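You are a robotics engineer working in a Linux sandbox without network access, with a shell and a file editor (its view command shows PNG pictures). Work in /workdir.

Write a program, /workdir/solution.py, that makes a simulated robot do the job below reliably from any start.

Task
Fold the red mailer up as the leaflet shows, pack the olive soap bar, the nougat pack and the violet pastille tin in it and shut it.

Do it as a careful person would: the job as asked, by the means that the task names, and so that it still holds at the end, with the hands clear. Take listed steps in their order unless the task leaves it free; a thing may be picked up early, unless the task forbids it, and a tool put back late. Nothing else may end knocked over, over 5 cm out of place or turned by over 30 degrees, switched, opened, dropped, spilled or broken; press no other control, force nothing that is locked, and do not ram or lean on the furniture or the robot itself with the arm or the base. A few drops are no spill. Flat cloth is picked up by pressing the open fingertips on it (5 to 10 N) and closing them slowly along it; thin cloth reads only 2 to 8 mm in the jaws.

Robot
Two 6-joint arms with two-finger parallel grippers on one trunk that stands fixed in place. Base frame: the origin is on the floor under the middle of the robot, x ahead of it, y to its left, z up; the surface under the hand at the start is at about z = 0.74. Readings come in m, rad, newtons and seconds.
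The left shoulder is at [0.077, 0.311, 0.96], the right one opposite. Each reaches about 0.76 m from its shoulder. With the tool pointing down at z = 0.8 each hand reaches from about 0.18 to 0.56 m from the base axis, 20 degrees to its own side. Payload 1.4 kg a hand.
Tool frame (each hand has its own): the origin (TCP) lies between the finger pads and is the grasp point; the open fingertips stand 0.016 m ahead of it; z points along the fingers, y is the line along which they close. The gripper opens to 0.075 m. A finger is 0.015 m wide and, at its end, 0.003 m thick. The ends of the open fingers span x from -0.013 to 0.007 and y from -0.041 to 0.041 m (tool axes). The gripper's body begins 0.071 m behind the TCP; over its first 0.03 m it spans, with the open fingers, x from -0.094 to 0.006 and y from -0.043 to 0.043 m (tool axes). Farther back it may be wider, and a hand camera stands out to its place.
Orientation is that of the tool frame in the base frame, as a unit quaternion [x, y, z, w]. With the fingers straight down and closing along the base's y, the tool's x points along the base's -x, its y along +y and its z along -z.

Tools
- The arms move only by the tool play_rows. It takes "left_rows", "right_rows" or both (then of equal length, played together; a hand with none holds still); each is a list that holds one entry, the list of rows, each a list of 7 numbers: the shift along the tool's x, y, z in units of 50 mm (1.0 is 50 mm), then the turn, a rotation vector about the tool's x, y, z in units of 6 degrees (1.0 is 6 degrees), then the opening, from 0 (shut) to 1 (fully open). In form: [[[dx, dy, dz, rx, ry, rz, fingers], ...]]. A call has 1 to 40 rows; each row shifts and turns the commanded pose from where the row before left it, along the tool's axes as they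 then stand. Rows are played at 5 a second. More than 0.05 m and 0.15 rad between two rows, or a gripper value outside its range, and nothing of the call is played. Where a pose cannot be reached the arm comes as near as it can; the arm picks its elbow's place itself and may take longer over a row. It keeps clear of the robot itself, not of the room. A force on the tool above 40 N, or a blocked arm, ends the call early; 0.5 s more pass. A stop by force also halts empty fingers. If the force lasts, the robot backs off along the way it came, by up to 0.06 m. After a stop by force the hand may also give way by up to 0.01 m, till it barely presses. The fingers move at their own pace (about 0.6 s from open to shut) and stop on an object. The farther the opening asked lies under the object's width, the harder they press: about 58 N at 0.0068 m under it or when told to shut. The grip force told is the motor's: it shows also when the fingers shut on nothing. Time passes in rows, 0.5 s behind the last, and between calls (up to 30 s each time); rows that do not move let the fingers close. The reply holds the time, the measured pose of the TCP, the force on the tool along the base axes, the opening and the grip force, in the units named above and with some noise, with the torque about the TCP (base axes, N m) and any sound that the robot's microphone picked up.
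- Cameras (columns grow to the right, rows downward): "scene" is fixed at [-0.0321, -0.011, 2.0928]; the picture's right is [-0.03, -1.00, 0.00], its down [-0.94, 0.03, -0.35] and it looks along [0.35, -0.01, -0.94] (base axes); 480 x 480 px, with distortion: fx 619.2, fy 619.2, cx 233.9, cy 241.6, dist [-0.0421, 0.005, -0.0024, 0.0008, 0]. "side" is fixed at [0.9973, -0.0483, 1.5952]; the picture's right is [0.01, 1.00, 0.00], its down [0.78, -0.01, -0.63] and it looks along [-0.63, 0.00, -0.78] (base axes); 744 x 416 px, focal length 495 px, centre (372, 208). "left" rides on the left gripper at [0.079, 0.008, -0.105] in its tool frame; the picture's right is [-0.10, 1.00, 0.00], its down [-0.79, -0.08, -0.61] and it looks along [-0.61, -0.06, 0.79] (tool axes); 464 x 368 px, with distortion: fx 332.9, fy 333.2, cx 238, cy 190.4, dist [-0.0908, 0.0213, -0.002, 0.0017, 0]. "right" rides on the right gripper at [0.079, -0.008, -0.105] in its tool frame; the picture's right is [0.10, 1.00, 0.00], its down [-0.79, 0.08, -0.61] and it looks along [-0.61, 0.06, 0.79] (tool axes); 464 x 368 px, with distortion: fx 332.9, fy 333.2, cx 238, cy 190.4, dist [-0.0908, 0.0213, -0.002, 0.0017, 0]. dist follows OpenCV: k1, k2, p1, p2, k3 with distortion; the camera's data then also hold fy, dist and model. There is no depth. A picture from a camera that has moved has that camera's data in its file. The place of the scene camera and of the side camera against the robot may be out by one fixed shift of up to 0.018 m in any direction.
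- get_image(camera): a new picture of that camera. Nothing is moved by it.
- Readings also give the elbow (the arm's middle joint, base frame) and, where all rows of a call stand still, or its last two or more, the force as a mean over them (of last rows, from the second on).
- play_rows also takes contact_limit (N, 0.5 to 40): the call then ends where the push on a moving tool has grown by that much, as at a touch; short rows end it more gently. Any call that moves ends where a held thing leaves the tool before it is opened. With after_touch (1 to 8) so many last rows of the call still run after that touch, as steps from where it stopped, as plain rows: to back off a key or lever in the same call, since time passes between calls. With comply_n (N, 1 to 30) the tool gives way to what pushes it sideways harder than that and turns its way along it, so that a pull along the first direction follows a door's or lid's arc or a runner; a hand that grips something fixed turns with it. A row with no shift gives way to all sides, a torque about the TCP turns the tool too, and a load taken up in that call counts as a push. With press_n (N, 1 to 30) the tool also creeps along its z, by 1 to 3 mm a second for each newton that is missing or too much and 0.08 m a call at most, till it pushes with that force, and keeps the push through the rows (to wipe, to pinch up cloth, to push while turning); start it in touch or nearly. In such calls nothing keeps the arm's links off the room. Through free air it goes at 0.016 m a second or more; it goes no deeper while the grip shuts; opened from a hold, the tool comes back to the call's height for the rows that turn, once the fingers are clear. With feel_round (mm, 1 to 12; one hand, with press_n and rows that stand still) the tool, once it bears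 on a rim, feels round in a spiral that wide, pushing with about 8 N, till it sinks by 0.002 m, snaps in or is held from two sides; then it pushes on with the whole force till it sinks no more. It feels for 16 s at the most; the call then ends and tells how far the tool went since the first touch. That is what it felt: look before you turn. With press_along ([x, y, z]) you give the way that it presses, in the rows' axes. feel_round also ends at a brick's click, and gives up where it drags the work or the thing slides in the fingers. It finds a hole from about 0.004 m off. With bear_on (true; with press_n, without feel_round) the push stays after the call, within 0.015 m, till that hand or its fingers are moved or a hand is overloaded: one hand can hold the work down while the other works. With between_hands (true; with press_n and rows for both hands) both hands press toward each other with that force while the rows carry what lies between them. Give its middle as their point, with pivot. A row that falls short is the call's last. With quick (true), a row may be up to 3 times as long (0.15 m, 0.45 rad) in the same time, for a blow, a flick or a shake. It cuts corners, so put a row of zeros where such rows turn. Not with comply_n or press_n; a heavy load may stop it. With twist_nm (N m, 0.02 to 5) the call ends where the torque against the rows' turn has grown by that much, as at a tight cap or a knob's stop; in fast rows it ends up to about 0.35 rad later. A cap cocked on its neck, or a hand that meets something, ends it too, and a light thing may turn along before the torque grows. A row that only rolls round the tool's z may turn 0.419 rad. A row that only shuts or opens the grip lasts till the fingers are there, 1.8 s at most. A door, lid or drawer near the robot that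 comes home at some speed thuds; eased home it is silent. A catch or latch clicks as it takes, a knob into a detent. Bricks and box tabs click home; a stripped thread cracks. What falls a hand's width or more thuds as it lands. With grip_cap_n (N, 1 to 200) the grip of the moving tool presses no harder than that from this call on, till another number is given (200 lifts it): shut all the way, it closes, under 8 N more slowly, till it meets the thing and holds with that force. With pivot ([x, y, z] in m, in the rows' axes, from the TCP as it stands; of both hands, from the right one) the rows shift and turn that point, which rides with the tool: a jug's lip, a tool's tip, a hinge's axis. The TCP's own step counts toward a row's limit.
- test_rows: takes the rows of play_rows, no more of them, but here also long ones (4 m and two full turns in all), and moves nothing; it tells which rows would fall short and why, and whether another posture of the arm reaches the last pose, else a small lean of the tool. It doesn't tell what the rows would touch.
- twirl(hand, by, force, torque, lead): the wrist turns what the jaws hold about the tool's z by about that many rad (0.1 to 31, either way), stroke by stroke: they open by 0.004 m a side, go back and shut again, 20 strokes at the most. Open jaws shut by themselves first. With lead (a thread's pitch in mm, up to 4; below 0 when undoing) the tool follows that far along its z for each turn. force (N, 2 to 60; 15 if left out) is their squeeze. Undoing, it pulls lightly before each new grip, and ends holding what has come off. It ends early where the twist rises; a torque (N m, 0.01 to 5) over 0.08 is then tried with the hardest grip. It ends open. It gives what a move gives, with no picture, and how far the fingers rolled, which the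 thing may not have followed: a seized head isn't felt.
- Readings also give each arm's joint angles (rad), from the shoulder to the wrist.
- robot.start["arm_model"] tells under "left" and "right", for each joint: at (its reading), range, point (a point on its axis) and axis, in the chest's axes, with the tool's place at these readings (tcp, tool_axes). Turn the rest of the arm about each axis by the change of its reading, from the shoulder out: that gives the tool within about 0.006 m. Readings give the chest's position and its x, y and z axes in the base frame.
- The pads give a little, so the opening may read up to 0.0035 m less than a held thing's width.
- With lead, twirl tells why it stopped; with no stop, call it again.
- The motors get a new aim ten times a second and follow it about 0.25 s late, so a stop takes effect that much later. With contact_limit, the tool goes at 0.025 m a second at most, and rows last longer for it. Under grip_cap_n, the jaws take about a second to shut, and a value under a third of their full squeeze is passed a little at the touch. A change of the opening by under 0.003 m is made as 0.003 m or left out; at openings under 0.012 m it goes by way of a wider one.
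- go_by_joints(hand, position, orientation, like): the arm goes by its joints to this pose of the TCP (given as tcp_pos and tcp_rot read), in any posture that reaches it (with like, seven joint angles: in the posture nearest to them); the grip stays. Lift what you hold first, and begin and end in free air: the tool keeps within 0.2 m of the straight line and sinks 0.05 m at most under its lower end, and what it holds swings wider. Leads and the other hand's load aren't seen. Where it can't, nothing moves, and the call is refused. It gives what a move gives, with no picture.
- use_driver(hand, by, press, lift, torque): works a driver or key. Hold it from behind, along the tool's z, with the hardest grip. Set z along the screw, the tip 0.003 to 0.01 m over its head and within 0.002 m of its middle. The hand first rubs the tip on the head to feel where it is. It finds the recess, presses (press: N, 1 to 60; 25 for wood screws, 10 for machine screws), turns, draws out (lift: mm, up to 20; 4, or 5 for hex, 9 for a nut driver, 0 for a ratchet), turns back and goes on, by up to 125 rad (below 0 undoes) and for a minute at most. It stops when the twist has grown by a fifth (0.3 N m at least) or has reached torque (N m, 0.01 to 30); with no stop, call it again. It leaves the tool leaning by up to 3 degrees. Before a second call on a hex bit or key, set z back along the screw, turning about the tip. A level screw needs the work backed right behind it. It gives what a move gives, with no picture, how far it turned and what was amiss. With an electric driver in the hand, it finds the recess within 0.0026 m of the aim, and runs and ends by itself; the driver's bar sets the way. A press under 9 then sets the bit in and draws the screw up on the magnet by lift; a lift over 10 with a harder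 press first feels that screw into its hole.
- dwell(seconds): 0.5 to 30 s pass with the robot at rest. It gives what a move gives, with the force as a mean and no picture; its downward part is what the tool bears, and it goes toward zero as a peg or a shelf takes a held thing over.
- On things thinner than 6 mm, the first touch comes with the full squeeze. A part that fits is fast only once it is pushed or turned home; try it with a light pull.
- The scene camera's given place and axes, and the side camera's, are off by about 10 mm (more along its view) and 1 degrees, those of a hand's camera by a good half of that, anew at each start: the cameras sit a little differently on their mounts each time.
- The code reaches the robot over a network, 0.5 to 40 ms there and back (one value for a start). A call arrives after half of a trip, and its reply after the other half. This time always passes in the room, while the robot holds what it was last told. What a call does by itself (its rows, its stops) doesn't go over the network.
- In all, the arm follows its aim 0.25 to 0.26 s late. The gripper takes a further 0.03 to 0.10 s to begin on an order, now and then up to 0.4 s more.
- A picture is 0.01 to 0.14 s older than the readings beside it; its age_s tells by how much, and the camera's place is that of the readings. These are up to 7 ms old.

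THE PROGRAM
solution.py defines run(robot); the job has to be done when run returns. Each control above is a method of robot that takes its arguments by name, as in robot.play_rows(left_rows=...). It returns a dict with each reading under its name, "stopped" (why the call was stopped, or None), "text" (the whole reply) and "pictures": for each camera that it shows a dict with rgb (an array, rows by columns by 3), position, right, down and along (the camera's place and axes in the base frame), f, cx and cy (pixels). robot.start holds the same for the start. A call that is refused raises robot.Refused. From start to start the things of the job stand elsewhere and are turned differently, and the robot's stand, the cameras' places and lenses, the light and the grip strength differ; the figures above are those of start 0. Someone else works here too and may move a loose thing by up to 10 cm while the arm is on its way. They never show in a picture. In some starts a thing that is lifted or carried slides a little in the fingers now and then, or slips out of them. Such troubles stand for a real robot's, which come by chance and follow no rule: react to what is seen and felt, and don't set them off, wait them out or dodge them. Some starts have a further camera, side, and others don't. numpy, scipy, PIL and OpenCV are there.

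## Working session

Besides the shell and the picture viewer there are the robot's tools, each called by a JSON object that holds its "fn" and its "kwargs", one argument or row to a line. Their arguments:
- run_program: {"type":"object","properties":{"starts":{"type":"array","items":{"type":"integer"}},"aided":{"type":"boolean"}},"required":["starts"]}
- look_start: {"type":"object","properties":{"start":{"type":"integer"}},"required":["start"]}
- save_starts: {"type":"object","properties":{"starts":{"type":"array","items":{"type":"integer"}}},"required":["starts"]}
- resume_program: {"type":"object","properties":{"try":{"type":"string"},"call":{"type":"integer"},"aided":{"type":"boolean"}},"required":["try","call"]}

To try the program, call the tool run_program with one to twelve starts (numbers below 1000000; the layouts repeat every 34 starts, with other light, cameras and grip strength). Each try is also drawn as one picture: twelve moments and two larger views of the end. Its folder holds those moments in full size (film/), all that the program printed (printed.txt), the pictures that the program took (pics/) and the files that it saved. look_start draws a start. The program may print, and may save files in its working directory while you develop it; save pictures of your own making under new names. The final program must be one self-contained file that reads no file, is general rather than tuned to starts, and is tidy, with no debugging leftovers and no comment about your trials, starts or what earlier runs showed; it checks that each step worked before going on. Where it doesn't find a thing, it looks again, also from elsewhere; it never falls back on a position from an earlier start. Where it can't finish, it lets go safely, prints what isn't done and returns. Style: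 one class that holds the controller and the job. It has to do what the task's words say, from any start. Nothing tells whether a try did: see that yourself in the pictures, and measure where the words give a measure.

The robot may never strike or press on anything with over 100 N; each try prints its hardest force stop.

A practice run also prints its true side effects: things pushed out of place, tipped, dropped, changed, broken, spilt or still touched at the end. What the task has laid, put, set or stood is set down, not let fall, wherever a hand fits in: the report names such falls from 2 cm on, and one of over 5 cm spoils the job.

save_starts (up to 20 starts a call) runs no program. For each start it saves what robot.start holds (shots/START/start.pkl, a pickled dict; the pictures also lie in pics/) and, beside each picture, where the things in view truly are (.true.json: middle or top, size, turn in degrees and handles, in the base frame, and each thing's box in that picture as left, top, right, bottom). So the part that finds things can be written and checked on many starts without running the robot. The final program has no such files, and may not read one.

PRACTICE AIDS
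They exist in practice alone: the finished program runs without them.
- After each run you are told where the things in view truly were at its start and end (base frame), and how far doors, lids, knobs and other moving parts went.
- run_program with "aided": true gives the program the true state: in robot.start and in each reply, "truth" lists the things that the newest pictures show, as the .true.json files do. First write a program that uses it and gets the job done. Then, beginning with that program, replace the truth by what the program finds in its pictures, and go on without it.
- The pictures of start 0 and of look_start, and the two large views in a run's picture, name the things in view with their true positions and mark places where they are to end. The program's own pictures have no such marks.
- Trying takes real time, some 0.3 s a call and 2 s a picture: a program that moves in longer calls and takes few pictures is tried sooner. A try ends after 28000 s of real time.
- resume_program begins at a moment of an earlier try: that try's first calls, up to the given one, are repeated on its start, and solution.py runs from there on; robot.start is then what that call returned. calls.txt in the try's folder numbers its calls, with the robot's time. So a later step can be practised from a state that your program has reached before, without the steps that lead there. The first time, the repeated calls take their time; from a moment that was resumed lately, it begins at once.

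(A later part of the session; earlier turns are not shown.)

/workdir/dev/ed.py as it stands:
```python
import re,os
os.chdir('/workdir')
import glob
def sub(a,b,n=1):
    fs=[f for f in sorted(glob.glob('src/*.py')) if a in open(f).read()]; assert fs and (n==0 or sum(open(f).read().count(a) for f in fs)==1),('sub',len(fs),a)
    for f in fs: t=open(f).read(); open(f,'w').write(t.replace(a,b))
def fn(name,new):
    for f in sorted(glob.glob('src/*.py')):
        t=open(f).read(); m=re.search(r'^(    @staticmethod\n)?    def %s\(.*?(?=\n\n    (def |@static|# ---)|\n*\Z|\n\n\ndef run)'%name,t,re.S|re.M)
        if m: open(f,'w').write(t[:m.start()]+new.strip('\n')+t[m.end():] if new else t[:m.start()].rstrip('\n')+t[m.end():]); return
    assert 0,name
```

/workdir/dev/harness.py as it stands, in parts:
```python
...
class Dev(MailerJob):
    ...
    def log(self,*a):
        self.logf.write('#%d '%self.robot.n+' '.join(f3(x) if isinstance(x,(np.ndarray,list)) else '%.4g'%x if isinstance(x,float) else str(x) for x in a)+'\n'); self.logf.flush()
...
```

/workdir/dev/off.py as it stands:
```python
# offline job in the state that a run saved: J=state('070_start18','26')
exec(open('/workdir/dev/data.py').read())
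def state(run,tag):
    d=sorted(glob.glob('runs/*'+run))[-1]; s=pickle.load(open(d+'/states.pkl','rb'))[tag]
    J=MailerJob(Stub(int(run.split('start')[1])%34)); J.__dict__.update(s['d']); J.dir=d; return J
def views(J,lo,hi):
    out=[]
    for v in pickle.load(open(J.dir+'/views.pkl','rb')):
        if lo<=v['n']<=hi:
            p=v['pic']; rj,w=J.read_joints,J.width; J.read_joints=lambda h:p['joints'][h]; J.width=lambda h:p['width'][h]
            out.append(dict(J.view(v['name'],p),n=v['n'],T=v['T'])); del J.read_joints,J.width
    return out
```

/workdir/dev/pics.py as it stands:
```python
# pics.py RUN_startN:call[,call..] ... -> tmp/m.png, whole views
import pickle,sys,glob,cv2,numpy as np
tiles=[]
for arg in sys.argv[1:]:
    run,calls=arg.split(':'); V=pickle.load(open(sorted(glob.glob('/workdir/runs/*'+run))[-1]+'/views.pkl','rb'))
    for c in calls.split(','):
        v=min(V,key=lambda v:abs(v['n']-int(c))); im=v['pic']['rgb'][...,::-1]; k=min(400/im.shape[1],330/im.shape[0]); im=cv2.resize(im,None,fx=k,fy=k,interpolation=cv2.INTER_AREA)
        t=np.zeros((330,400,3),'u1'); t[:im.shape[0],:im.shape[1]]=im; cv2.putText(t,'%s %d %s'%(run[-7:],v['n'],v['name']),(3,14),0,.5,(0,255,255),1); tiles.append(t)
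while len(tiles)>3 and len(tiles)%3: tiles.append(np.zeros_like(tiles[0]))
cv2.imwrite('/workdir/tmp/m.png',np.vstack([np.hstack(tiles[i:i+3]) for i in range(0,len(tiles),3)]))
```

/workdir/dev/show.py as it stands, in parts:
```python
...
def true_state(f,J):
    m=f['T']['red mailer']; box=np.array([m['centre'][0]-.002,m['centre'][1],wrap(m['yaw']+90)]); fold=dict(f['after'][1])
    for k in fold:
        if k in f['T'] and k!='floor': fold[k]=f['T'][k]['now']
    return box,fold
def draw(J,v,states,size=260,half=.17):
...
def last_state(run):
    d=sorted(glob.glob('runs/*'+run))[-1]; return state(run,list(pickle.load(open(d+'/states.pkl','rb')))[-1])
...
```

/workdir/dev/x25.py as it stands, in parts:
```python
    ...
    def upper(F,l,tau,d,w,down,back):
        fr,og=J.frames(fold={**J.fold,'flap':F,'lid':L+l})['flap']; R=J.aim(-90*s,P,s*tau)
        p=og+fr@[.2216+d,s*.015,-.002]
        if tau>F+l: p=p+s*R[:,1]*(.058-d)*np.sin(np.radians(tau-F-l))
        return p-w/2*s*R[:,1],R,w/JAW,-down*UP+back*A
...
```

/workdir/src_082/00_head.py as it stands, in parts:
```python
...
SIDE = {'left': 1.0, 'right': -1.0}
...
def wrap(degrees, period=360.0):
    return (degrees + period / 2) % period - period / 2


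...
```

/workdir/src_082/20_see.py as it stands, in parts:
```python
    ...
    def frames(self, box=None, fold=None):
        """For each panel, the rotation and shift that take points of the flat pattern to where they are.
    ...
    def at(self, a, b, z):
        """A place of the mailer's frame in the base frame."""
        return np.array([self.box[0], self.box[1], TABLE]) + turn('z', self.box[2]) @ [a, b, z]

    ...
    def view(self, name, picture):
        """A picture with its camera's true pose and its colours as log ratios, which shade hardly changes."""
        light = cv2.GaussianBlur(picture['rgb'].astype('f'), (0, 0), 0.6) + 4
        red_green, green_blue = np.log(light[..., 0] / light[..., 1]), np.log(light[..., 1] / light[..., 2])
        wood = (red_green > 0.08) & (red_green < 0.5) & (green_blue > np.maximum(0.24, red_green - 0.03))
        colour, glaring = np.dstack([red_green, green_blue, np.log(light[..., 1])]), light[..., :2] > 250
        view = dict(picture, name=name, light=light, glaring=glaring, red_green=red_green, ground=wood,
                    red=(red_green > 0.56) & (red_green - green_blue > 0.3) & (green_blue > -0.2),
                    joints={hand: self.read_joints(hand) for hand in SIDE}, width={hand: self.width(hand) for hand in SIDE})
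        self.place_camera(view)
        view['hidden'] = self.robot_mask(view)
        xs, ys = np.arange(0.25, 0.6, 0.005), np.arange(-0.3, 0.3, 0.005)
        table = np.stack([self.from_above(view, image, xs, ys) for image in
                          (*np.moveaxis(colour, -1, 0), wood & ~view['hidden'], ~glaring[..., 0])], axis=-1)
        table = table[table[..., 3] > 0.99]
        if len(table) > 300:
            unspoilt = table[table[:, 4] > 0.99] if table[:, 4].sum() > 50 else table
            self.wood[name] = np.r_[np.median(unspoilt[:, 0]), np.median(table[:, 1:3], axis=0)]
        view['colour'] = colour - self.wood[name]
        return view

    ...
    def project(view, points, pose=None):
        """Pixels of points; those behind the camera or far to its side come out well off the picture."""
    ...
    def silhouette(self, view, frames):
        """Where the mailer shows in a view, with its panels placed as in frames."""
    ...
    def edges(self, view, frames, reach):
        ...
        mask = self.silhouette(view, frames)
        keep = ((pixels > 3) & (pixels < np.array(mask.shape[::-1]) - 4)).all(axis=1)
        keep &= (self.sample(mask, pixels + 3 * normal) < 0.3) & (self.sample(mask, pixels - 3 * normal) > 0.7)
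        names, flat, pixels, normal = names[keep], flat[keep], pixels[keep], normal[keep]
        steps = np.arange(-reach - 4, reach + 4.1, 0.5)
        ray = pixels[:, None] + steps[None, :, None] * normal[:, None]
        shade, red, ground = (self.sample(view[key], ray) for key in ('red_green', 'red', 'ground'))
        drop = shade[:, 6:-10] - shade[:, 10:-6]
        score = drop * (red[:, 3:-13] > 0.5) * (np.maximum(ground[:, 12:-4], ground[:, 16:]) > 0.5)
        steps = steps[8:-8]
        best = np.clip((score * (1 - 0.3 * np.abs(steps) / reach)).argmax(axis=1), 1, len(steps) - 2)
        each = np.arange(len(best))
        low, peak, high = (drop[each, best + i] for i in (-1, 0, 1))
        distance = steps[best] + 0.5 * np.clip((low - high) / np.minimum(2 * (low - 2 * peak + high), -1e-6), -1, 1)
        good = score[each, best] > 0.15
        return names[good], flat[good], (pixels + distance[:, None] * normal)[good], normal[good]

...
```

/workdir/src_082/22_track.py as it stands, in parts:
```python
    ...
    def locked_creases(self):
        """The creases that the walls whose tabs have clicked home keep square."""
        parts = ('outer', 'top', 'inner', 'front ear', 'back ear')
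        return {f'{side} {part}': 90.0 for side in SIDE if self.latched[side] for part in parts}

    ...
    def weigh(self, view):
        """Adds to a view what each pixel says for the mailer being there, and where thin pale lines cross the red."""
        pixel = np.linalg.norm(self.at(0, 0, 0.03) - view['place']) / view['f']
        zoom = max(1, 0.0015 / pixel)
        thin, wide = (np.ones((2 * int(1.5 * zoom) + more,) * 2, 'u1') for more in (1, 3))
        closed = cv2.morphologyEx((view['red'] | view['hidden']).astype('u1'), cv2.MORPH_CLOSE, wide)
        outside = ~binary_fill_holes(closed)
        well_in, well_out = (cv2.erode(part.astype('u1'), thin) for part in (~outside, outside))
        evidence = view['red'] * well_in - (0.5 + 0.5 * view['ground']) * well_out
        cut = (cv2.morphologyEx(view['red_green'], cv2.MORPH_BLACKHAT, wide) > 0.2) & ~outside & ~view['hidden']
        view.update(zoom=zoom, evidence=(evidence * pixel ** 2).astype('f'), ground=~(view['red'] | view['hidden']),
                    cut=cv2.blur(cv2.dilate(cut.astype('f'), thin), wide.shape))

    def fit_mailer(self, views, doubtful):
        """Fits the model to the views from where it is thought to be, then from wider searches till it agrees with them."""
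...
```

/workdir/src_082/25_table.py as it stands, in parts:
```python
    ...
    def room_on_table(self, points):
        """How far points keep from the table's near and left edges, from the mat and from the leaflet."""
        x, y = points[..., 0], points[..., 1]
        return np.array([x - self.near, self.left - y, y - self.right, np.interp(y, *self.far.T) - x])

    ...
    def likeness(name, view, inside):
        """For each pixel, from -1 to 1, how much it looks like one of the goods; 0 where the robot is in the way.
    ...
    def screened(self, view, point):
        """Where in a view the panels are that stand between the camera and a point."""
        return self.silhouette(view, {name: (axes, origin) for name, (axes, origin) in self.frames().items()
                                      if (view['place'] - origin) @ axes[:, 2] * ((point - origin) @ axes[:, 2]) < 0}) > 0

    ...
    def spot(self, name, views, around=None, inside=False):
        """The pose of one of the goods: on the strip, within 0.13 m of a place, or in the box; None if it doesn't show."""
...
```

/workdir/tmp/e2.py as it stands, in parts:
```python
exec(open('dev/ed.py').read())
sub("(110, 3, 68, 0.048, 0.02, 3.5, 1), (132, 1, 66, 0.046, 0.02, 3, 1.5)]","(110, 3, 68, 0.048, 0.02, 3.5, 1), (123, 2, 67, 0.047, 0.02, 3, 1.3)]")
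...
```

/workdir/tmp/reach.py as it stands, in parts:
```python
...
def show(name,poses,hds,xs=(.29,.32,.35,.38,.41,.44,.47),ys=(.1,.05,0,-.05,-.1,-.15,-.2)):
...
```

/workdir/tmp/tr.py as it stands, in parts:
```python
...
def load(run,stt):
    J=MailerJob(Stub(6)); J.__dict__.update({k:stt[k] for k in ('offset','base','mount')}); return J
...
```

View /workdir/tmp/m.png

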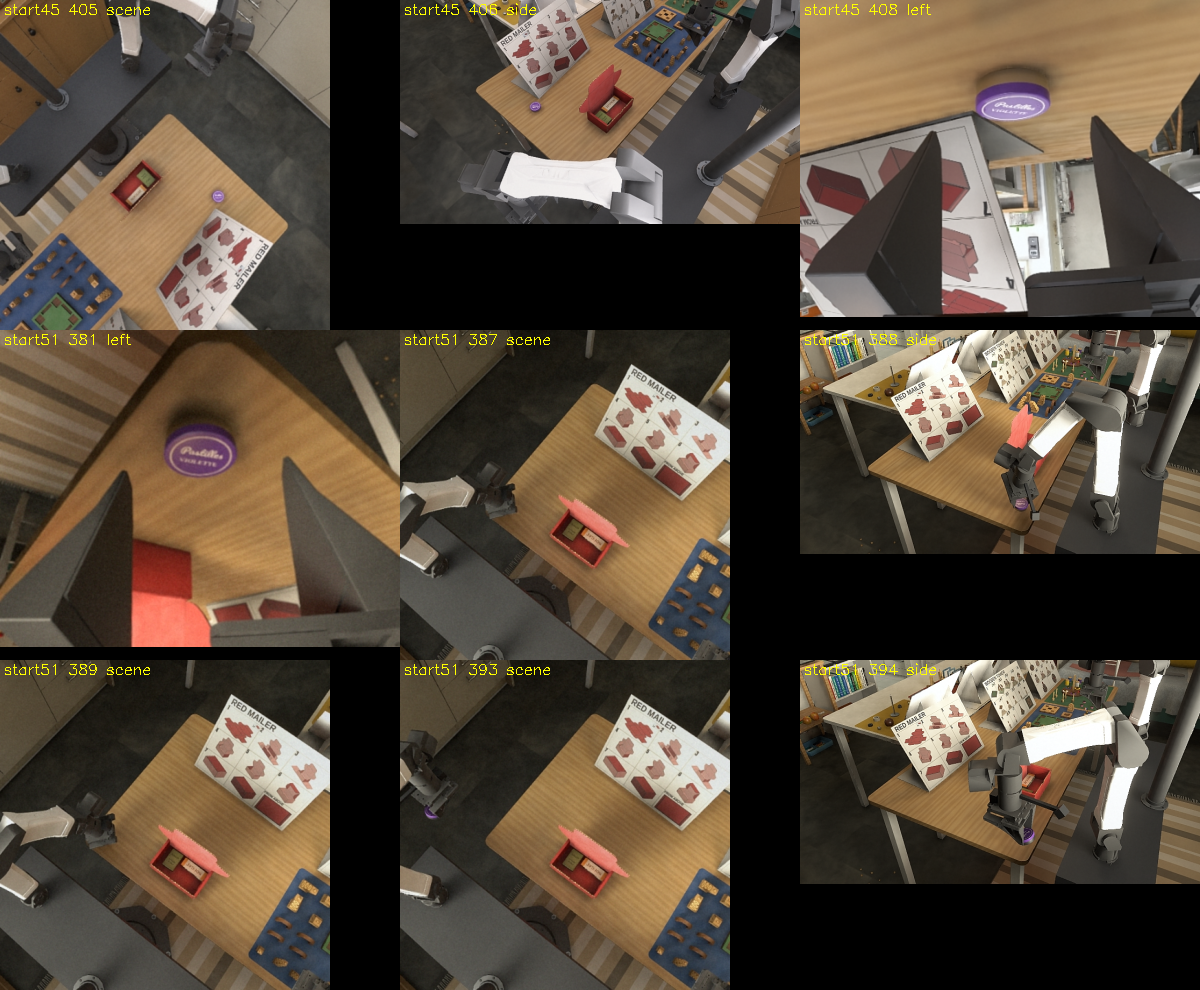

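```bash
cd /workdir; cat dev/refit.py; cat > tmp/g2.py <<'EOF'
exec(open('/workdir/dev/show.py').read().split("if __name__")[0])
J=state('083_start45','17'); v=views(J,408,408)[0]; print('screened',J.screened(v,np.r_[.686,.173,.757]).mean(), J.spot('pastille tin',[v],J.goods.get('pastille tin',np.array([.686,.173,0]))))
tiles=[]
for run,n in (('083_start51',387),('083_start41',469),('083_start50',547),('083_start51',394)):
    J=last_state(run); F=pickle.load(open(J.dir+'/fits.pkl','rb')); f=min(F,key=lambda f:abs(max(f['views'])-n)); J.box,J.fold=true_state(f,J)
    v=views(J,n,n)[0]; J.weigh(v); c=J.project(v,J.at(0,0,.05)).astype(int); sl=np.s_[c[1]-60:c[1]+60,c[0]-60:c[0]+60]
    m=np.dstack([v['cut']*255,v['hidden']*120+v['glaring'][...,0]*100,v['red']*200]).astype('u1')
    tiles.append(np.vstack([cv2.resize(im[sl],(330,330),interpolation=cv2.INTER_NEAREST) for im in (v['rgb'][...,::-1],m)]))
    g=v['glaring'][...,0]&(J.silhouette(v,J.frames())>0)
    if g.sum(): print(run,g.sum(),np.percentile(v['red_green'][g],[5,25,50,75]).round(2),np.percentile(np.log(v['light'][...,1]/v['light'][...,2])[g],[5,25,50,75,95]).round(2),J.wood[v['name']])
cv2.imwrite('tmp/m.png',np.hstack(tiles))
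EOF
python3 tmp/g2.py
```

```text
# refit.py RUN starts 'settings' : re-run the tracker on saved fits; print creases that are off by >12 deg
exec(open('/workdir/dev/show.py').read().split("if __name__")[0])
import sys
exec(sys.argv[3]); only=sys.argv[4] if len(sys.argv)>4 else 'doubt'
S=lambda n:(''.join(w[0] for w in n.split()).upper() if ' ' in n else n)
for st in sys.argv[2].split(','):
    run=sys.argv[1]+'_start'+st; J=last_state(run); F=pickle.load(open(J.dir+'/fits.pkl','rb')); V={v['n']:v for v in pickle.load(open(J.dir+'/views.pkl','rb'))}; out=[]; shares=[]
    def one(n):
        p=V[n]['pic']; J.read_joints=lambda h:p['joints'][h]; J.width=lambda h:p['width'][h]; return dict(J.view(V[n]['name'],p),n=n)
    for i,f in enumerate(F):
        if only=='doubt' and not f['doubtful']: continue
        J.box,J.fold=f['before'][0].copy(),dict(f['before'][1]); J.latched={s:all(f['after'][1][s+' '+p]==90 for p in('top','inner','front ear')) for s in SIDE}
        vs=[one(n) for n in f['views']]
        try: J.fit_mailer(vs,f['doubtful'])
        except Hindered: out.append('H')
        q=J.agreement(vs); n0=min(f['views']); shares.append(q)
        if 'red mailer' not in f['T']: continue
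        m=f['T']['red mailer']; e=J.box-[m['centre'][0]-.002,m['centre'][1],m['yaw']+90]; bad=[]
        if max(abs(e[:2]))>.004 or abs(wrap(e[2]))>2: bad.append('box(%.0f %.0f %.0f)'%(e[0]*1e3,e[1]*1e3,wrap(e[2])))
        for k in f['doubtful']:
            g=next((g for g in F[i:i+2] if g['age'].get(k,0)>=n0),None)
            if g and k!='floor' and k not in J.locked_creases() and abs(g['T'][k]['now']-J.fold[k])>13: bad.append('%s=%.0f/%.0f'%(S(k),g['T'][k]['now'],J.fold[k]))
        if bad or q<.95: out.append('#%d q%.2f '%(max(f['views']),q)+' '.join(bad))
    print(st,'q',np.round(np.percentile(shares,[0,10,50]),2),' | '.join(out),flush=True)
screened 0.0 None
083_start51 260 [-0.01 -0.01 -0.01 -0.  ] [-0.01 -0.   -0.    0.    0.06] [0.27746066 0.4709059  4.525856  ]
```

View /workdir/tmp/m.png

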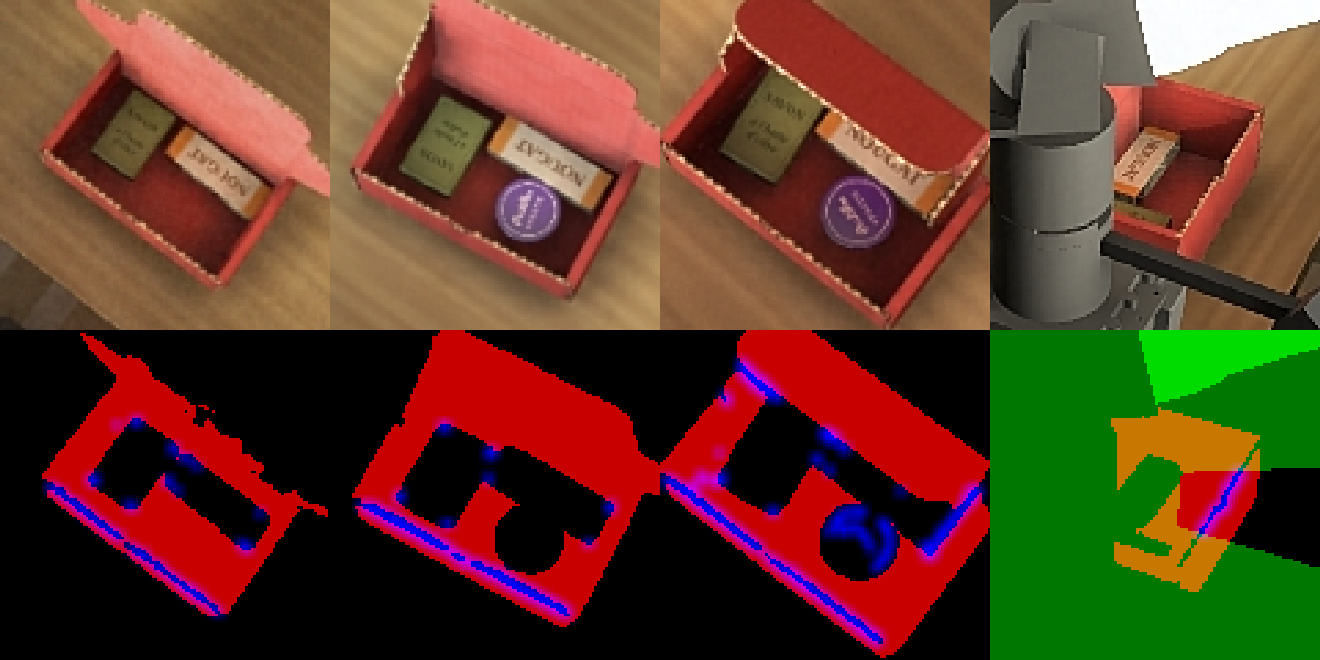

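```bash
cd /workdir; cat > tmp/g3.py <<'EOF'
exec(open('/workdir/dev/show.py').read().split("if __name__")[0])
J=state('083_start45','17'); v=views(J,408,408)[0]
p=np.array([.686,.173,.757]); c=J.project(v,p); print(c,J.wood['left'],J.room_on_table(p),J.far[(J.far[:,0]>.1)&(J.far[:,0]<.22)][::3].round(3).tolist())
x,y=c.astype(int); print(v['colour'][y-12:y+13:6,x].round(2)); L=J.likeness('pastille tin',v,False); print(L[y-20:y+21:4,x-40:x+41:8].round(1))
EOF
python3 tmp/g3.py; (time python3 dev/refit.py 083 41,50,14,51,53,13 'pass' all > tmp/r0.txt) 2>&1 | grep real; cut -c1-900 tmp/r0.txt
```

```text
[246.14203298 127.79340182] [0.21477991 0.33814165 5.016335  ] [0.406 0.127 0.561 0.088] [[0.1, 0.712], [0.112, 0.712], [0.124, 0.712], [0.136, 0.712], [0.148, 0.728], [0.16, 0.752], [0.172, 0.772], [0.184, 0.808], [0.196, 0.832], [0.208, 0.848]]
[[-0.07 -0.64 -0.06]
 [-0.09 -0.57  0.03]
 [-0.08 -0.6   0.01]
 [-0.09 -0.6   0.05]
 [-0.11 -0.41  0.11]]
[[-1.   1.   1.   1.   1.   1.   1.   1.   1.   1.   0.9]
 [ 0.9  1.   1.   1.   0.8 -0.1 -0.3  0.1  1.   1.   1. ]
 [ 1.   1.   1.  -0.3  0.7  0.8  0.8  0.9  0.6  0.2  1. ]
 [ 1.   1.   0.7 -0.4 -0.5  0.8  0.7  0.8  0.9  0.9  1. ]
 [ 1.  -0.   0.9 -0.2 -0.8 -0.6 -0.9 -1.   0.7  1.   1. ]
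 [ 1.   1.   0.3 -0.3  0.3  0.6  0.5  0.2 -0.4  0.6  0.5]
 [ 1.  -0.   0.8  0.7  0.3  0.1 -0.1  0.2  0.5  0.2 -1. ]
 [-1.   1.  -0.2  0.6  0.5  0.5  0.4 -0.2 -0.2 -1.  -1. ]
 [-1.  -1.  -0.4 -0.1 -0.3 -0.4 -0.6 -1.  -1.  -1.  -1. ]
 [-1.  -1.  -0.8 -1.  -1.  -1.  -1.  -1.  -1.  -1.  -1. ]
 [-1.  -1.  -0.9 -0.8 -1.  -1.  -1.  -1.  -1.  -1.  -1. ]]
real	3m56.368s
41 q [0.83 0.93 0.98] #140 q0.94 box(9 -1 1) | #160 q0.89 box(7 -0 -2) LFE=85/-6 | #163 q0.92 box(12 -1 -4) | #172 q0.98 RFE=-9/100 | #310 q0.94  | #333 q0.94 box(7 -0 -1) | #344 q0.94 box(8 -1 1) | #358 q0.95 box(8 -1 0) | #369 q0.94 box(8 -1 0) | #382 q0.95 box(8 -1 0) | #396 q0.93 box(9 -1 -0) | #405 q0.95 box(8 -0 -0) | #419 q0.96 box(7 -1 0) | #433 q0.95 box(8 -0 -0) | #437 q0.94 box(3 2 -3) | #441 q0.93 box(13 3 -0) | #470 q0.86 box(13 2 0) | #520 q0.83 box(12 -0 1) | #531 q0.94 box(12 -0 0)
50 q [0.85 0.94 0.97] #235 q0.93 box(6 -1 1) | #247 q0.96 box(7 -1 2) | #278 q0.97 box(8 -1 2) | #282 q0.98 box(6 -0 2) | #293 q0.97 box(9 -1 2) | #312 q0.96 box(7 1 3) | #323 q0.95 box(7 -2 1) | #328 q0.96 box(7 -2 1) | #334 q0.94 box(9 -1 0) | #348 q0.95 box(9 -1 0) | #364 q0.95 box(9 -1 -0) | #383 q0.96 box(9 -1 -1) | #388 q0.96 box(9 -1 -1) | #399 q0.96 box(9 -1 -1) | #413 q0.96 box(10 -0 0) | #417 q0.95 box(9 3 -0) | #423 q0.95 box(8 -0 -0) | #434 q0.96 box(7 -1 -0) | #447 q0.95 box(7 -1 -0) | #451 q0.94 box(7 2 -1) | #455 q0.94 box(9 3 -1) | #484 q0.87 box(9 1 0) | #492 q0.97 box(7 -1 2) | #496 q0.98 box(6 -1 1) | #524 q0.85 box(7 -1 0) | #528 q0.97 box(6 -0 -0) | #534 q0.93 box(9 1 -0) | #548 q0.98 box(10 1 0) | #557 q0.98 box(10 1 1) | #565 q0.98 box(10 1 1) | #572 q0.98 box(10 1 1) | #579 q0.98 box(10 1 1) | #587 q0.98 box(10 1 1) | #594 q0.98 box(10 1 1) | #603 q0.98 box(10 1 1
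14 q [0.79 0.96 0.99] #309 q0.87 box(20 -8 6) | #353 q0.98 LW=0/75 RT=73/90 RI=106/90 | #473 q0.91  | #527 q0.99 LW=0/100 RW=0/84 | #604 q0.82  | #645 q0.79  | #684 q0.86  | #713 q0.98 flap=72/-4
51 q [0.72 0.82 0.96] #83 q0.93  | #86 q0.93  | #100 q0.94  | #156 q0.94  | #201 q0.92  | #208 q0.95  | #253 q0.85  | #257 q0.89  | #261 q0.92  | #274 q0.91  | #301 q0.88  | #310 q0.82 box(-0 -6 -1) | #323 q0.78 box(8 -5 3) | #340 q0.77 box(5 -6 -4) | #363 q0.82 box(1 -7 -1) | #377 q0.72 box(5 -6 -4) | #394 q0.98 box(6 -6 -4) RW=1/100 | #399 q0.98 box(11 -7 -1) | #420 q0.97 box(11 -6 -1) lid=1/23 RW=1/100 | #424 q0.98 box(5 -5 -4) | #430 q0.98 box(10 -6 -0) | #435 q0.98 box(9 -6 -1) | #456 q0.97 box(9 -6 -0) lid=0/37 LW=0/-14 RW=1/105 | #461 q0.96 box(10 -6 -1)
53 q [0.9  0.96 0.98] #154 q0.96 box(6 -0 -0) | #173 q0.92 box(4 -0 -1) | #176 q0.95 box(12 -1 -4) | #180 q0.93 box(12 0 -4) | #197 q0.90 box(4 0 1) | #200 q0.96 box(7 1 -3) | #214 q0.97 box(4 4 -0) | #262 q0.97 box(6 -2 -1) | #268 q0.99 box(6 -2 -1) | #277 q0.97 box(5 -3 1) RFE=86/120 RBE=85/135 | #286 q0.98 box(6 -3 1) | #341 q0.98 box(5 -3 2) RI=74/88 | #345 q0.98 box(7 -3 1) | #391 q0.97 RT=28/1 RI=65/96 | #394 q0.98 box(4 -2 1) RI=65/101 | #398 q0.98 box(6 -2 0) | #443 q0.97 RT=15/-0 RI=74/93 | #446 q0.97 box(5 -3 2) | #449 q0.98 box(6 -3 0) | #495 q0.96 RI=71/93 | #498 q0.98 box(5 -3 1) RI=71/98 | #502 q0.99 box(7 -3 -0) | #547 q0.97 RT=15/-11 RI=74/97 | #550 q0.98 box(4 -2 1) RI=74/104 | #553 q0.99 box(6 -1 -1) | #598 q0.97 RT=15/-2 RI=74/95 | #601 q0.99 RI=74/99
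13 q [0.86 0.94 0.98] #150 q0.97 box(-0 5 0) | #238 q0.94  | #263 q0.95 box(2 -1 -3) | #372 q0.97 box(4 -1 -5) | #386 q0.89  | #398 q0.93  | #454 q0.93 box(6 -2 -2) | #506 q0.87  | #544 q0.86  | #555 q0.95  | #589 q1.00 LW=89/135 RW=93/122
```

```bash
cd /workdir; cat > tmp/e3.py <<'EOF'
exec(open('dev/ed.py').read())
sub("""        view = dict(picture, name=name, light=light, glaring=glaring, red_green=red_green, ground=wood,
                    red=(red_green > 0.56) & (red_green - green_blue > 0.3) & (green_blue > -0.2),
""","""        pink = (red_green > 0.36) & (green_blue > -0.05) & (light[..., 0] > 190)
        view = dict(picture, name=name, light=light, glaring=glaring, red_green=red_green, ground=wood & ~(pink & (green_blue < 0.2)),
                    red=(pink | (red_green > 0.56) & (green_blue > -0.2)) & (red_green - green_blue > 0.3),
""")
sub("ground=wood & ~(pink & (green_blue < 0.2)),","ground=wood,")
sub("ground=~(view['red'] | view['hidden']),","ground=closed == 0,")
sub("score = drop * (red[:, 3:-13] > 0.5) * (np.maximum(ground[:, 12:-4], ground[:, 16:]) > 0.5)","score = drop * (red[:, 3:-13] > 0.5) * (red[:, 13:-3] < 0.5) * (np.maximum(ground[:, 12:-4], ground[:, 16:]) > 0.5)")
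EOF
python3 tmp/e3.py
cat > dev/refit2.py <<'EOF'
# refit2.py 'RUN:s,s ...' 'settings' [stride]: summary of box errors over saved fits (2 processes); prior = saved prior
exec(open('/workdir/dev/show.py').read().split("if __name__")[0])
import sys,multiprocessing as mp
exec(sys.argv[2]); stride=int(sys.argv[3]) if len(sys.argv)>3 else 3
S=lambda n:(''.join(w[0] for w in n.split()).upper() if ' ' in n else n)
def job(run):
    J=last_state(run); F=pickle.load(open(J.dir+'/fits.pkl','rb')); V={v['n']:v for v in pickle.load(open(J.dir+'/views.pkl','rb'))}; out=[]; E=[]
    def one(n):
        p=V[n]['pic']; J.read_joints=lambda h:p['joints'][h]; J.width=lambda h:p['width'][h]; return dict(J.view(V[n]['name'],p),n=n)
    for i,f in enumerate(F):
        if 'red mailer' not in f['T'] or (i%stride and not 0<len(f['doubtful'])<6) or len(f['doubtful'])>5: continue
        J.box,J.fold=f['before'][0].copy(),dict(f['before'][1]); J.latched={s:all(f['after'][1][s+' '+p]==90 for p in('top','inner','front ear')) for s in SIDE}
        for k in J.fold:
            if k not in f['doubtful'] and k!='floor' and k in f['T'] and f['age'][k]>=min(f['views']) and abs(J.fold[k]-f['T'][k]['now'])>25: J.fold[k]=f['T'][k]['now']
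        vs=[one(n) for n in f['views']]
        if globals().get('SCENE'): vs=[v for v in vs if v['name']!='side']
        try: J.fit_mailer(vs,f['doubtful'])
        except Hindered: out.append('H')
        n0=min(f['views']); m=f['T']['red mailer']; e=J.box-[m['centre'][0]-.002,m['centre'][1],m['yaw']+90]; bad=[]; E.append([e[0]*1e3,e[1]*1e3,wrap(e[2])])
        if max(abs(e[:2]))>.005 or abs(wrap(e[2]))>3: bad.append('(%.0f %.0f %.0f)'%(e[0]*1e3,e[1]*1e3,wrap(e[2])))
        for k in f['doubtful']:
            g=next((g for g in F[i:i+2] if g['age'].get(k,0)>=n0),None)
            if g and k!='floor' and k not in J.locked_creases() and abs(g['T'][k]['now']-J.fold[k])>13 and not ('wing' in k and J.fold['lid']>70): bad.append('%s=%.0f/%.0f'%(S(k),g['T'][k]['now'],J.fold[k]))
        if bad: out.append('#%d '%max(f['views'])+' '.join(bad))
    return run,np.array(E),out
runs=[a.split(':')[0]+'_start'+s for a in sys.argv[1].split() for s in a.split(':')[1].split(',')]
cv2.setNumThreads(1); A=[]
with mp.Pool(2) as P:
    for run,E,out in P.imap(job,runs): A.append(E); print(run[-7:],np.sqrt((E**2).mean(0)).round(1),' | '.join(out)[:330],flush=True)
A=np.vstack(A); print('n',len(A),'rms',np.sqrt((A**2).mean(0)).round(2),'>4mm',(np.abs(A[:,:2]).max(1)>4).sum(),'>2deg',(np.abs(A[:,2])>2).sum())
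EOF
export OMP_NUM_THREADS=1 OPENBLAS_NUM_THREADS=1; time python3 dev/refit2.py '083:41,50,14,51,53,13,33,15,35,39,45,46' pass 4
```

```text
start41 [3.3 0.9 0.9] #160 LFE=85/0 | #163 (13 -1 -4)
start50 [3.1 0.7 1. ] #293 (6 1 2) | #312 (8 1 4) | #399 (7 -2 -1) | #434 (6 -1 -0) | #528 (6 -0 -0)
start14 [4.3 2.1 1.3] #309 (20 -8 6) | #713 flap=72/-4
start51 [1.7 1.8 1.1] #399 (5 -4 -4)
start53 [4.3 1.8 1.2] #176 (12 -1 -4) | #214 (5 5 -1) | #262 (6 -2 -0) | #268 (6 -2 -1) | #338 RT=36/14 RI=74/95 | #341 (5 -3 2) | #391 RT=28/2 RI=65/96 | #394 RI=65/101 | #443 RT=15/-0 RI=74/93 | #495 RT=15/-1 RI=71/91 | #498 (5 -3 1) RI=71/97 | #547 RT=15/-10 RI=74/97 | #550 RI=74/103 | #598 RT=15/-1 RI=74/93 | #601 RI=74/98
start13 [2.9 1.6 1.1] #273 (1 2 -3) | #454 (10 -4 -2)
start33 [0.7 0.8 0.3] #562 flap=90/120
start15 [1.6 0.9 0.4] 
start35 [5.  1.  0.4] #168 (23 -0 -1)
start39 [1.5 1.3 0.5] 
start45 [1.3 0.7 0.4] 
start46 [0.6 2.1 0.5] 
n 263 rms [2.95 1.4  0.85] >4mm 22 >2deg 9
real	2m12.518s
user	4m11.964s
sys	0m1.146s
```

```bash
cd /workdir; cat > dev/reshow.py <<'EOF'
# reshow.py RUN_startN:call,... : refit with the present code and draw fitted (yellow) and true (cyan) outlines
exec(open('/workdir/dev/show.py').read().split("if __name__")[0])
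import sys
tiles=[]
for arg in sys.argv[1:]:
    run,calls=arg.split(':'); J=last_state(run); F=pickle.load(open(J.dir+'/fits.pkl','rb'))
    for c in calls.split(','):
        f=min(F,key=lambda f:abs(max(f['views'])-int(c))); vs=[v for v in views(J,min(f['views']),max(f['views'])) if v['n'] in f['views']]
        J.box,J.fold=f['before'][0].copy(),dict(f['before'][1]); J.latched={s:all(f['after'][1][s+' '+p]==90 for p in('top','inner','front ear')) for s in SIDE}
        try: J.fit_mailer(vs,f['doubtful'])
        except Hindered: print('H')
        print(run,c,f['doubtful'][:4],{k:(round(a),round(f['before'][1][k]),f['T'].get(k,{}).get('now')) for k,a in J.fold.items() if k in f['T'] and abs(a-f['T'][k].get('now',a))>6})
        tiles+=[draw(J,v,[(J.box,J.fold)]) for v in vs]
while len(tiles)>4 and len(tiles)%4: tiles.append(np.zeros_like(tiles[0]))
cv2.imwrite('/workdir/tmp/m.png',np.vstack([np.hstack(tiles[i:i+4]) for i in range(0,len(tiles),4)]))
EOF
python3 dev/reshow.py 083_start41:163 083_start50:312,399 083_start14:309 083_start53:176,262 083_start35:168 083_start13:454 | cut -c1-300
```

```text
083_start41 163 () {'back': (90, 90, 70.6), 'lid': (-6, -6, 0.6), 'left front ear': (-6, -6, 85.3), 'right front ear': (-2, -2, -9.0), 'right back ear': (-1, -1, -8.2)}
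083_start50 312 ('left outer', 'left top', 'left inner') {'right wing': (14, 14, 1.3)}
083_start50 399 () {'front': (75, 85, 90.2), 'left wing': (11, 11, 0.0)}
083_start14 309 ('right outer',) {'back': (90, 90, 74.6)}
083_start53 176 () {'back': (90, 90, 71.8), 'lid': (-8, -8, 0.7), 'left front ear': (75, 75, 84.2), 'right back ear': (-1, -1, -8.3)}
083_start53 262 ('right outer', 'right top', 'right inner') {'back': (88, 85, 80.7), 'lid': (-7, -7, 0.4), 'left front ear': (75, 75, 84.1)}
083_start35 168 () {'back': (90, 90, 73.6), 'lid': (-12, -7, 0.4), 'right front ear': (-1, -1, -9.8), 'right back ear': (0, -1, -10.8)}
083_start13 454 () {}
```

View /workdir/tmp/m.png

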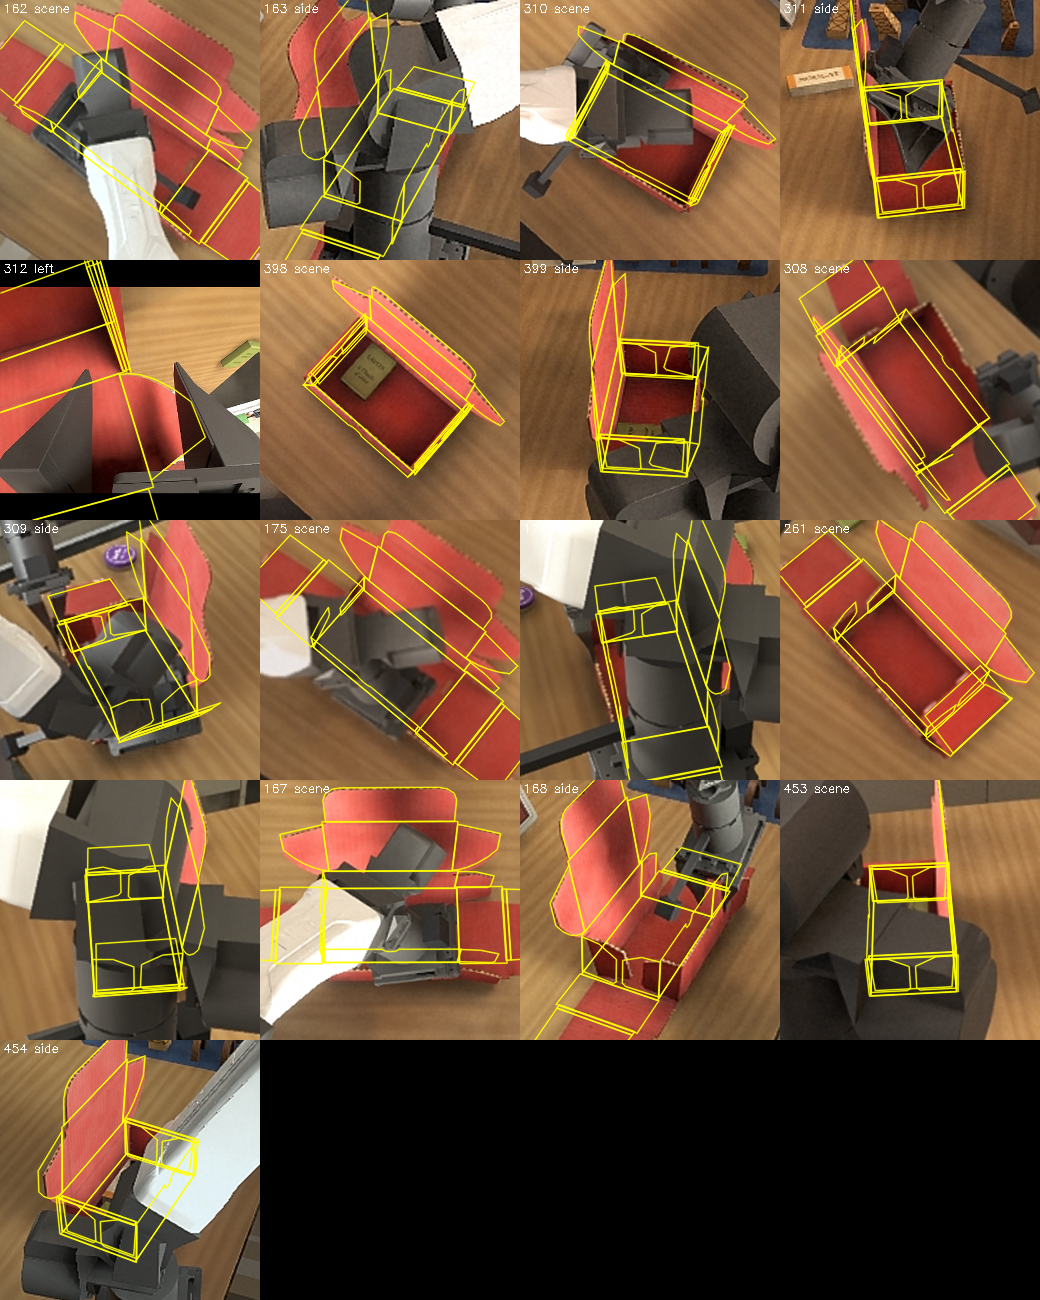

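```bash
cd /workdir; python3 - <<'EOF'
import pickle,glob,re
for d in sorted(glob.glob('/workdir/runs/083_*')):
    V=pickle.load(open(d+'/views.pkl','rb')); L=open(d+'/log.txt').read()
    steps=[(int(n),w) for n,w in re.findall(r'#(\d+) > \d+ (.*)',L)]
    out=[]
    for key in ('left ears','right ears','right wall','left wall','packing soap','left wing','tuck flap'):
        n=next((n for n,w in steps if key in w),None)
        if n is None: continue
        v=next((v for v in V if v['n']>n and v['age'].get('back',0)==v['n']),None)
        if v: out.append('%s %.0f/%.0f'%(key[:7],v['T']['front']['now'],v['T']['back']['now']))
    print(d[-7:],' | '.join(out), re.findall(r'nudged.*?back=(\d+)',L)[:2])
EOF
dev/tr 083_start53 214 224 r; dev/tr 083_start35 215 232 r | head -12
```

```text
start13 left ea 86/86 | right e 87/73 | right w 87/73 | left wa 91/88 | packing 90/89 | left wi 90/90 | tuck fl 89/89 ['87']
start14 left ea 85/87 | right e 85/78 | right w 86/75 | left wa 89/88 | packing 90/89 | left wi 90/89 | tuck fl 91/89 ['84', '91']
start15 left ea 86/87 | right e 87/74 | right w 87/75 | left wa 90/88 | packing 89/89 | left wi 90/90 | tuck fl 90/89 ['87']
start33 left ea 81/86 | right e 86/72 | right w 86/69 | left wa 90/88 | packing 90/89 | left wi 90/89 | tuck fl 90/89 ['86']
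start35 left ea 86/87 | right e 87/74 | right w 87/78 | left wa 90/88 | packing 89/89 | left wi 90/89 | tuck fl 90/89 ['87']
start39 left ea 87/86 | right e 88/77 | right w 88/76 | left wa 90/88 | packing 90/89 | left wi 90/89 | tuck fl 91/89 ['86']
start41 left ea 86/86 | right e 87/71 | right w 87/71 | left wa 91/88 | packing 90/89 | left wi 89/89 | tuck fl 90/89 ['86']
start45 left ea 86/86 | right e 86/77 | right w 86/77 | left wa 90/88 | packing 90/89 ['87']
start46 left ea 86/86 | right e 86/75 | right w 86/70 | left wa 90/88 | packing 90/89 | left wi 90/89 | tuck fl 90/89 ['86']
start50 left ea 86/86 | right e 87/73 | right w 87/72 | left wa 90/88 | packing 89/89 | left wi 89/89 | tuck fl 89/89 ['87']
start51 left ea 87/86 | right e 88/74 | right w 88/77 | left wa 90/88 | packing 90/89 ['86']
start53 left ea 85/86 | right e 86/72 | right w 86/71 ['74', '86']
#215 r at [-5 -180 121] err [-1 -0 -3] F [0 2 -0] cmdF [0 0 0] w 33.3
#216 r at [111 -126 137] err [16 -16 11] F [-5 -5 5] cmdF [0 0 0] w 0.0
#217 r at [50 -121 147] err [7 -11 15] F [8 -9 3] cmdF [0 0 0] w 0.0
#218 r at [48 -120 147] err [6 -10 15] F [1 -7 5] cmdF [0 0 0] w 0.0
#219 r at [105 -115 142] err [7 -5 17] F [-8 -3 4] cmdF [0 0 0] w 0.0
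#220 r at [106 -161 154] err [-1 1 0] F [-11 2 -0] cmdF [0 0 0] w 0.0
#222 r at [-3 -194 40] err [-3 -1 1] F [-2 -2 2] cmdF [0 0 0] w 0.0
#223 r at [2 -78 35] err [2 2 8] F [-2 -2 3] cmdF [0 -2 -1] w 46.2
#224 r at [3 -82 32] err [3 -2 5] F [-0 -0 4] cmdF [0 -2 -1] w 43.4
#215 r at [-1 -180 67] err [-1 -1 3] F [-1 -1 2] cmdF [0 0 0] w 0.0
#216 r at [3 -83 37] err [3 -4 10] F [-2 -2 4] cmdF [-0 -2 -1] w 43.7
#217 r at [4 -83 38] err [-6 0 12] F [-2 3 4] cmdF [-0 -2 -1] w 43.7
#218 r at [9 -91 37] err [-1 -2 12] F [-4 -11 3] cmdF [0 0 0] w 14.8
#219 r at [9 -90 37] err [-1 5 13] F [-4 -7 4] cmdF [0 0 0] w 14.0
#220 r at [10 -91 35] err [0 4 11] F [-1 -1 2] cmdF [0 0 0] w 19.5
#221 r at [11 -91 30] err [1 -1 2] F [0 1 -0] cmdF [0 0 0] w 12.1
#222 r at [10 -91 31] err [-0 0 2] F [-1 -3 -0] cmdF [0 0 0] w 12.1
#223 r at [10 -91 31] err [-0 -1 2] F [-3 -7 -1] cmdF [0 0 0] w 9.0
#224 r at [8 -90 37] err [-2 5 11] F [-4 -10 10] cmdF [0 0 -7] w 12.5
#225 r at [3 -94 21] err [-7 0 -5] F [-1 -3 6] cmdF [0 0 -7] w 17.2
#226 r at [7 -94 27] err [-3 1 1] F [1 4 -2] cmdF [0 0 0] w 44.5
```

```bash
cd /workdir; dev/tr 083_start53 402 420 r; dev/lg 083 53 'locking right' | sed -n '2p' | cut -c420-900; sed -n '/def stand_side/,/def roll_side/p' src/50_steps.py | head -3; python3 - <<'EOF'
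import pickle
V=pickle.load(open('/workdir/runs/083_start53/views.pkl','rb'))
for v in V:
    if 255<v['n']<450 and v['age'].get('right top',0)==v['n']: print(v['n'],v['name'],[v['T'][k]['now'] for k in ('right outer','right top','right inner','back')],end='; ')
EOF
```

```text
#404 r at [96 -109 121] err [0 1 -5] F [12 -1 -1] cmdF [0 0 0] w 0.0
#405 r at [44 -110 130] err [2 0 -2] F [-6 0 1] cmdF [0 0 0] w 0.0
#406 r at [45 -110 131] err [2 0 -1] F [-0 -0 0] cmdF [0 0 0] w 0.0
#407 r at [97 -107 124] err [-1 3 -1] F [-6 1 1] cmdF [0 0 0] w 0.0
#408 r at [106 -161 148] err [-1 1 -5] F [-2 -0 1] cmdF [0 0 0] w 0.0
#410 r at [-3 -96 51] err [-3 4 -1] F [-1 -1 2] cmdF [0 0 0] w 71.1
#411 r at [1 -62 51] err [1 18 23] F [-6 -14 13] cmdF [-0 -2 -1] w 54.6
#412 r at [5 -63 47] err [-5 20 22] F [-5 -5 11] cmdF [-0 -2 -1] w 54.6
#413 r at [5 -65 42] err [-5 24 17] F [-4 -3 7] cmdF [0 0 0] w 54.6
#414 r at [6 -70 37] err [-4 25 13] F [1 2 4] cmdF [0 0 0] w 54.3
#415 r at [7 -82 33] err [-3 13 9] F [-4 -2 5] cmdF [0 0 0] w 62.4
#416 r at [7 -85 35] err [-3 6 7] F [-3 0 4] cmdF [0 0 0] w 62.2
#417 r at [7 -85 35] err [-3 6 7] F [-2 0 5] cmdF [0 0 0] w 62.2
#418 r at [6 -81 33] err [-4 14 7] F [-4 -3 12] cmdF [0 0 -7] w 62.2
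#419 r at [-1 -92 13] err [-11 3 -14] F [0 2 4] cmdF [0 0 -7] w 67.2
#420 r at [-1 -92 15] err [-11 -1 -13] F [-4 -3 -2] cmdF [0 0 0] w 54.0
ommanded pose is now the measured one [] | ~ STOP stopped in row 3 (right hand): the held thing left the tool; the commanded pose is now the measured one [] | = B(449 -6 -16) e(-6 0 -1) front=86/90 back=81/85 RT=34/27 RI=73 | = B(459 -8 -16) d(10 -2 0) e(4 -2 -1) RO=?/49 RI=?/75
    def stand_side(self, side):
        """Poses in which a hand stands a raised side panel upright and rolls its inner half over the ears."""
        s, panel, start = SIDE[side], f'{side} outer', self.fold[f'{side} outer'] - 14
257 scene [51.6, 33.5, 73.3, 80.7]; 258 side [51.6, 33.5, 73.3, 80.7]; 259 right [51.6, 33.5, 73.3, 80.7]; 261 scene [51.6, 33.5, 73.3, 80.7]; 262 side [51.6, 33.5, 73.3, 80.7]; 276 scene [51.6, 33.5, 73.3, 80.4]; 277 side [51.6, 33.5, 73.3, 80.4]; 278 scene [51.6, 33.5, 73.3, 80.4]; 279 side [51.6, 33.5, 73.3, 80.4]; 280 scene [51.6, 33.5, 73.3, 80.4]; 281 side [51.6, 33.5, 73.3, 80.4]; 282 scene [51.6, 33.5, 73.3, 80.4]; 283 side [51.6, 33.5, 73.3, 80.4]; 336 scene [51.8, 36.1, 74.4, 84.4]; 337 side [51.8, 36.1, 74.4, 84.4]; 338 right [51.8, 36.1, 74.4, 84.4]; 340 scene [51.8, 36.1, 74.4, 84.4]; 341 side [51.8, 36.1, 74.4, 84.4]; 389 scene [51.8, 28.4, 64.7, 76.9]; 390 side [51.8, 28.4, 64.7, 76.9]; 391 right [51.8, 28.4, 64.7, 76.9]; 393 scene [51.8, 28.4, 64.7, 76.9]; 394 side [51.8, 28.4, 64.7, 76.9]; 441 scene [51.7, 14.6, 74.3, 83.6]; 442 side [51.7, 14.6, 74.3, 83.6]; 443 right [51.7, 14.6, 74.3, 83.6]; 445 scene [51.7, 14.6, 74.3, 83.6]; 446 side [51.7, 14.6, 74.3, 83.6]; 
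```

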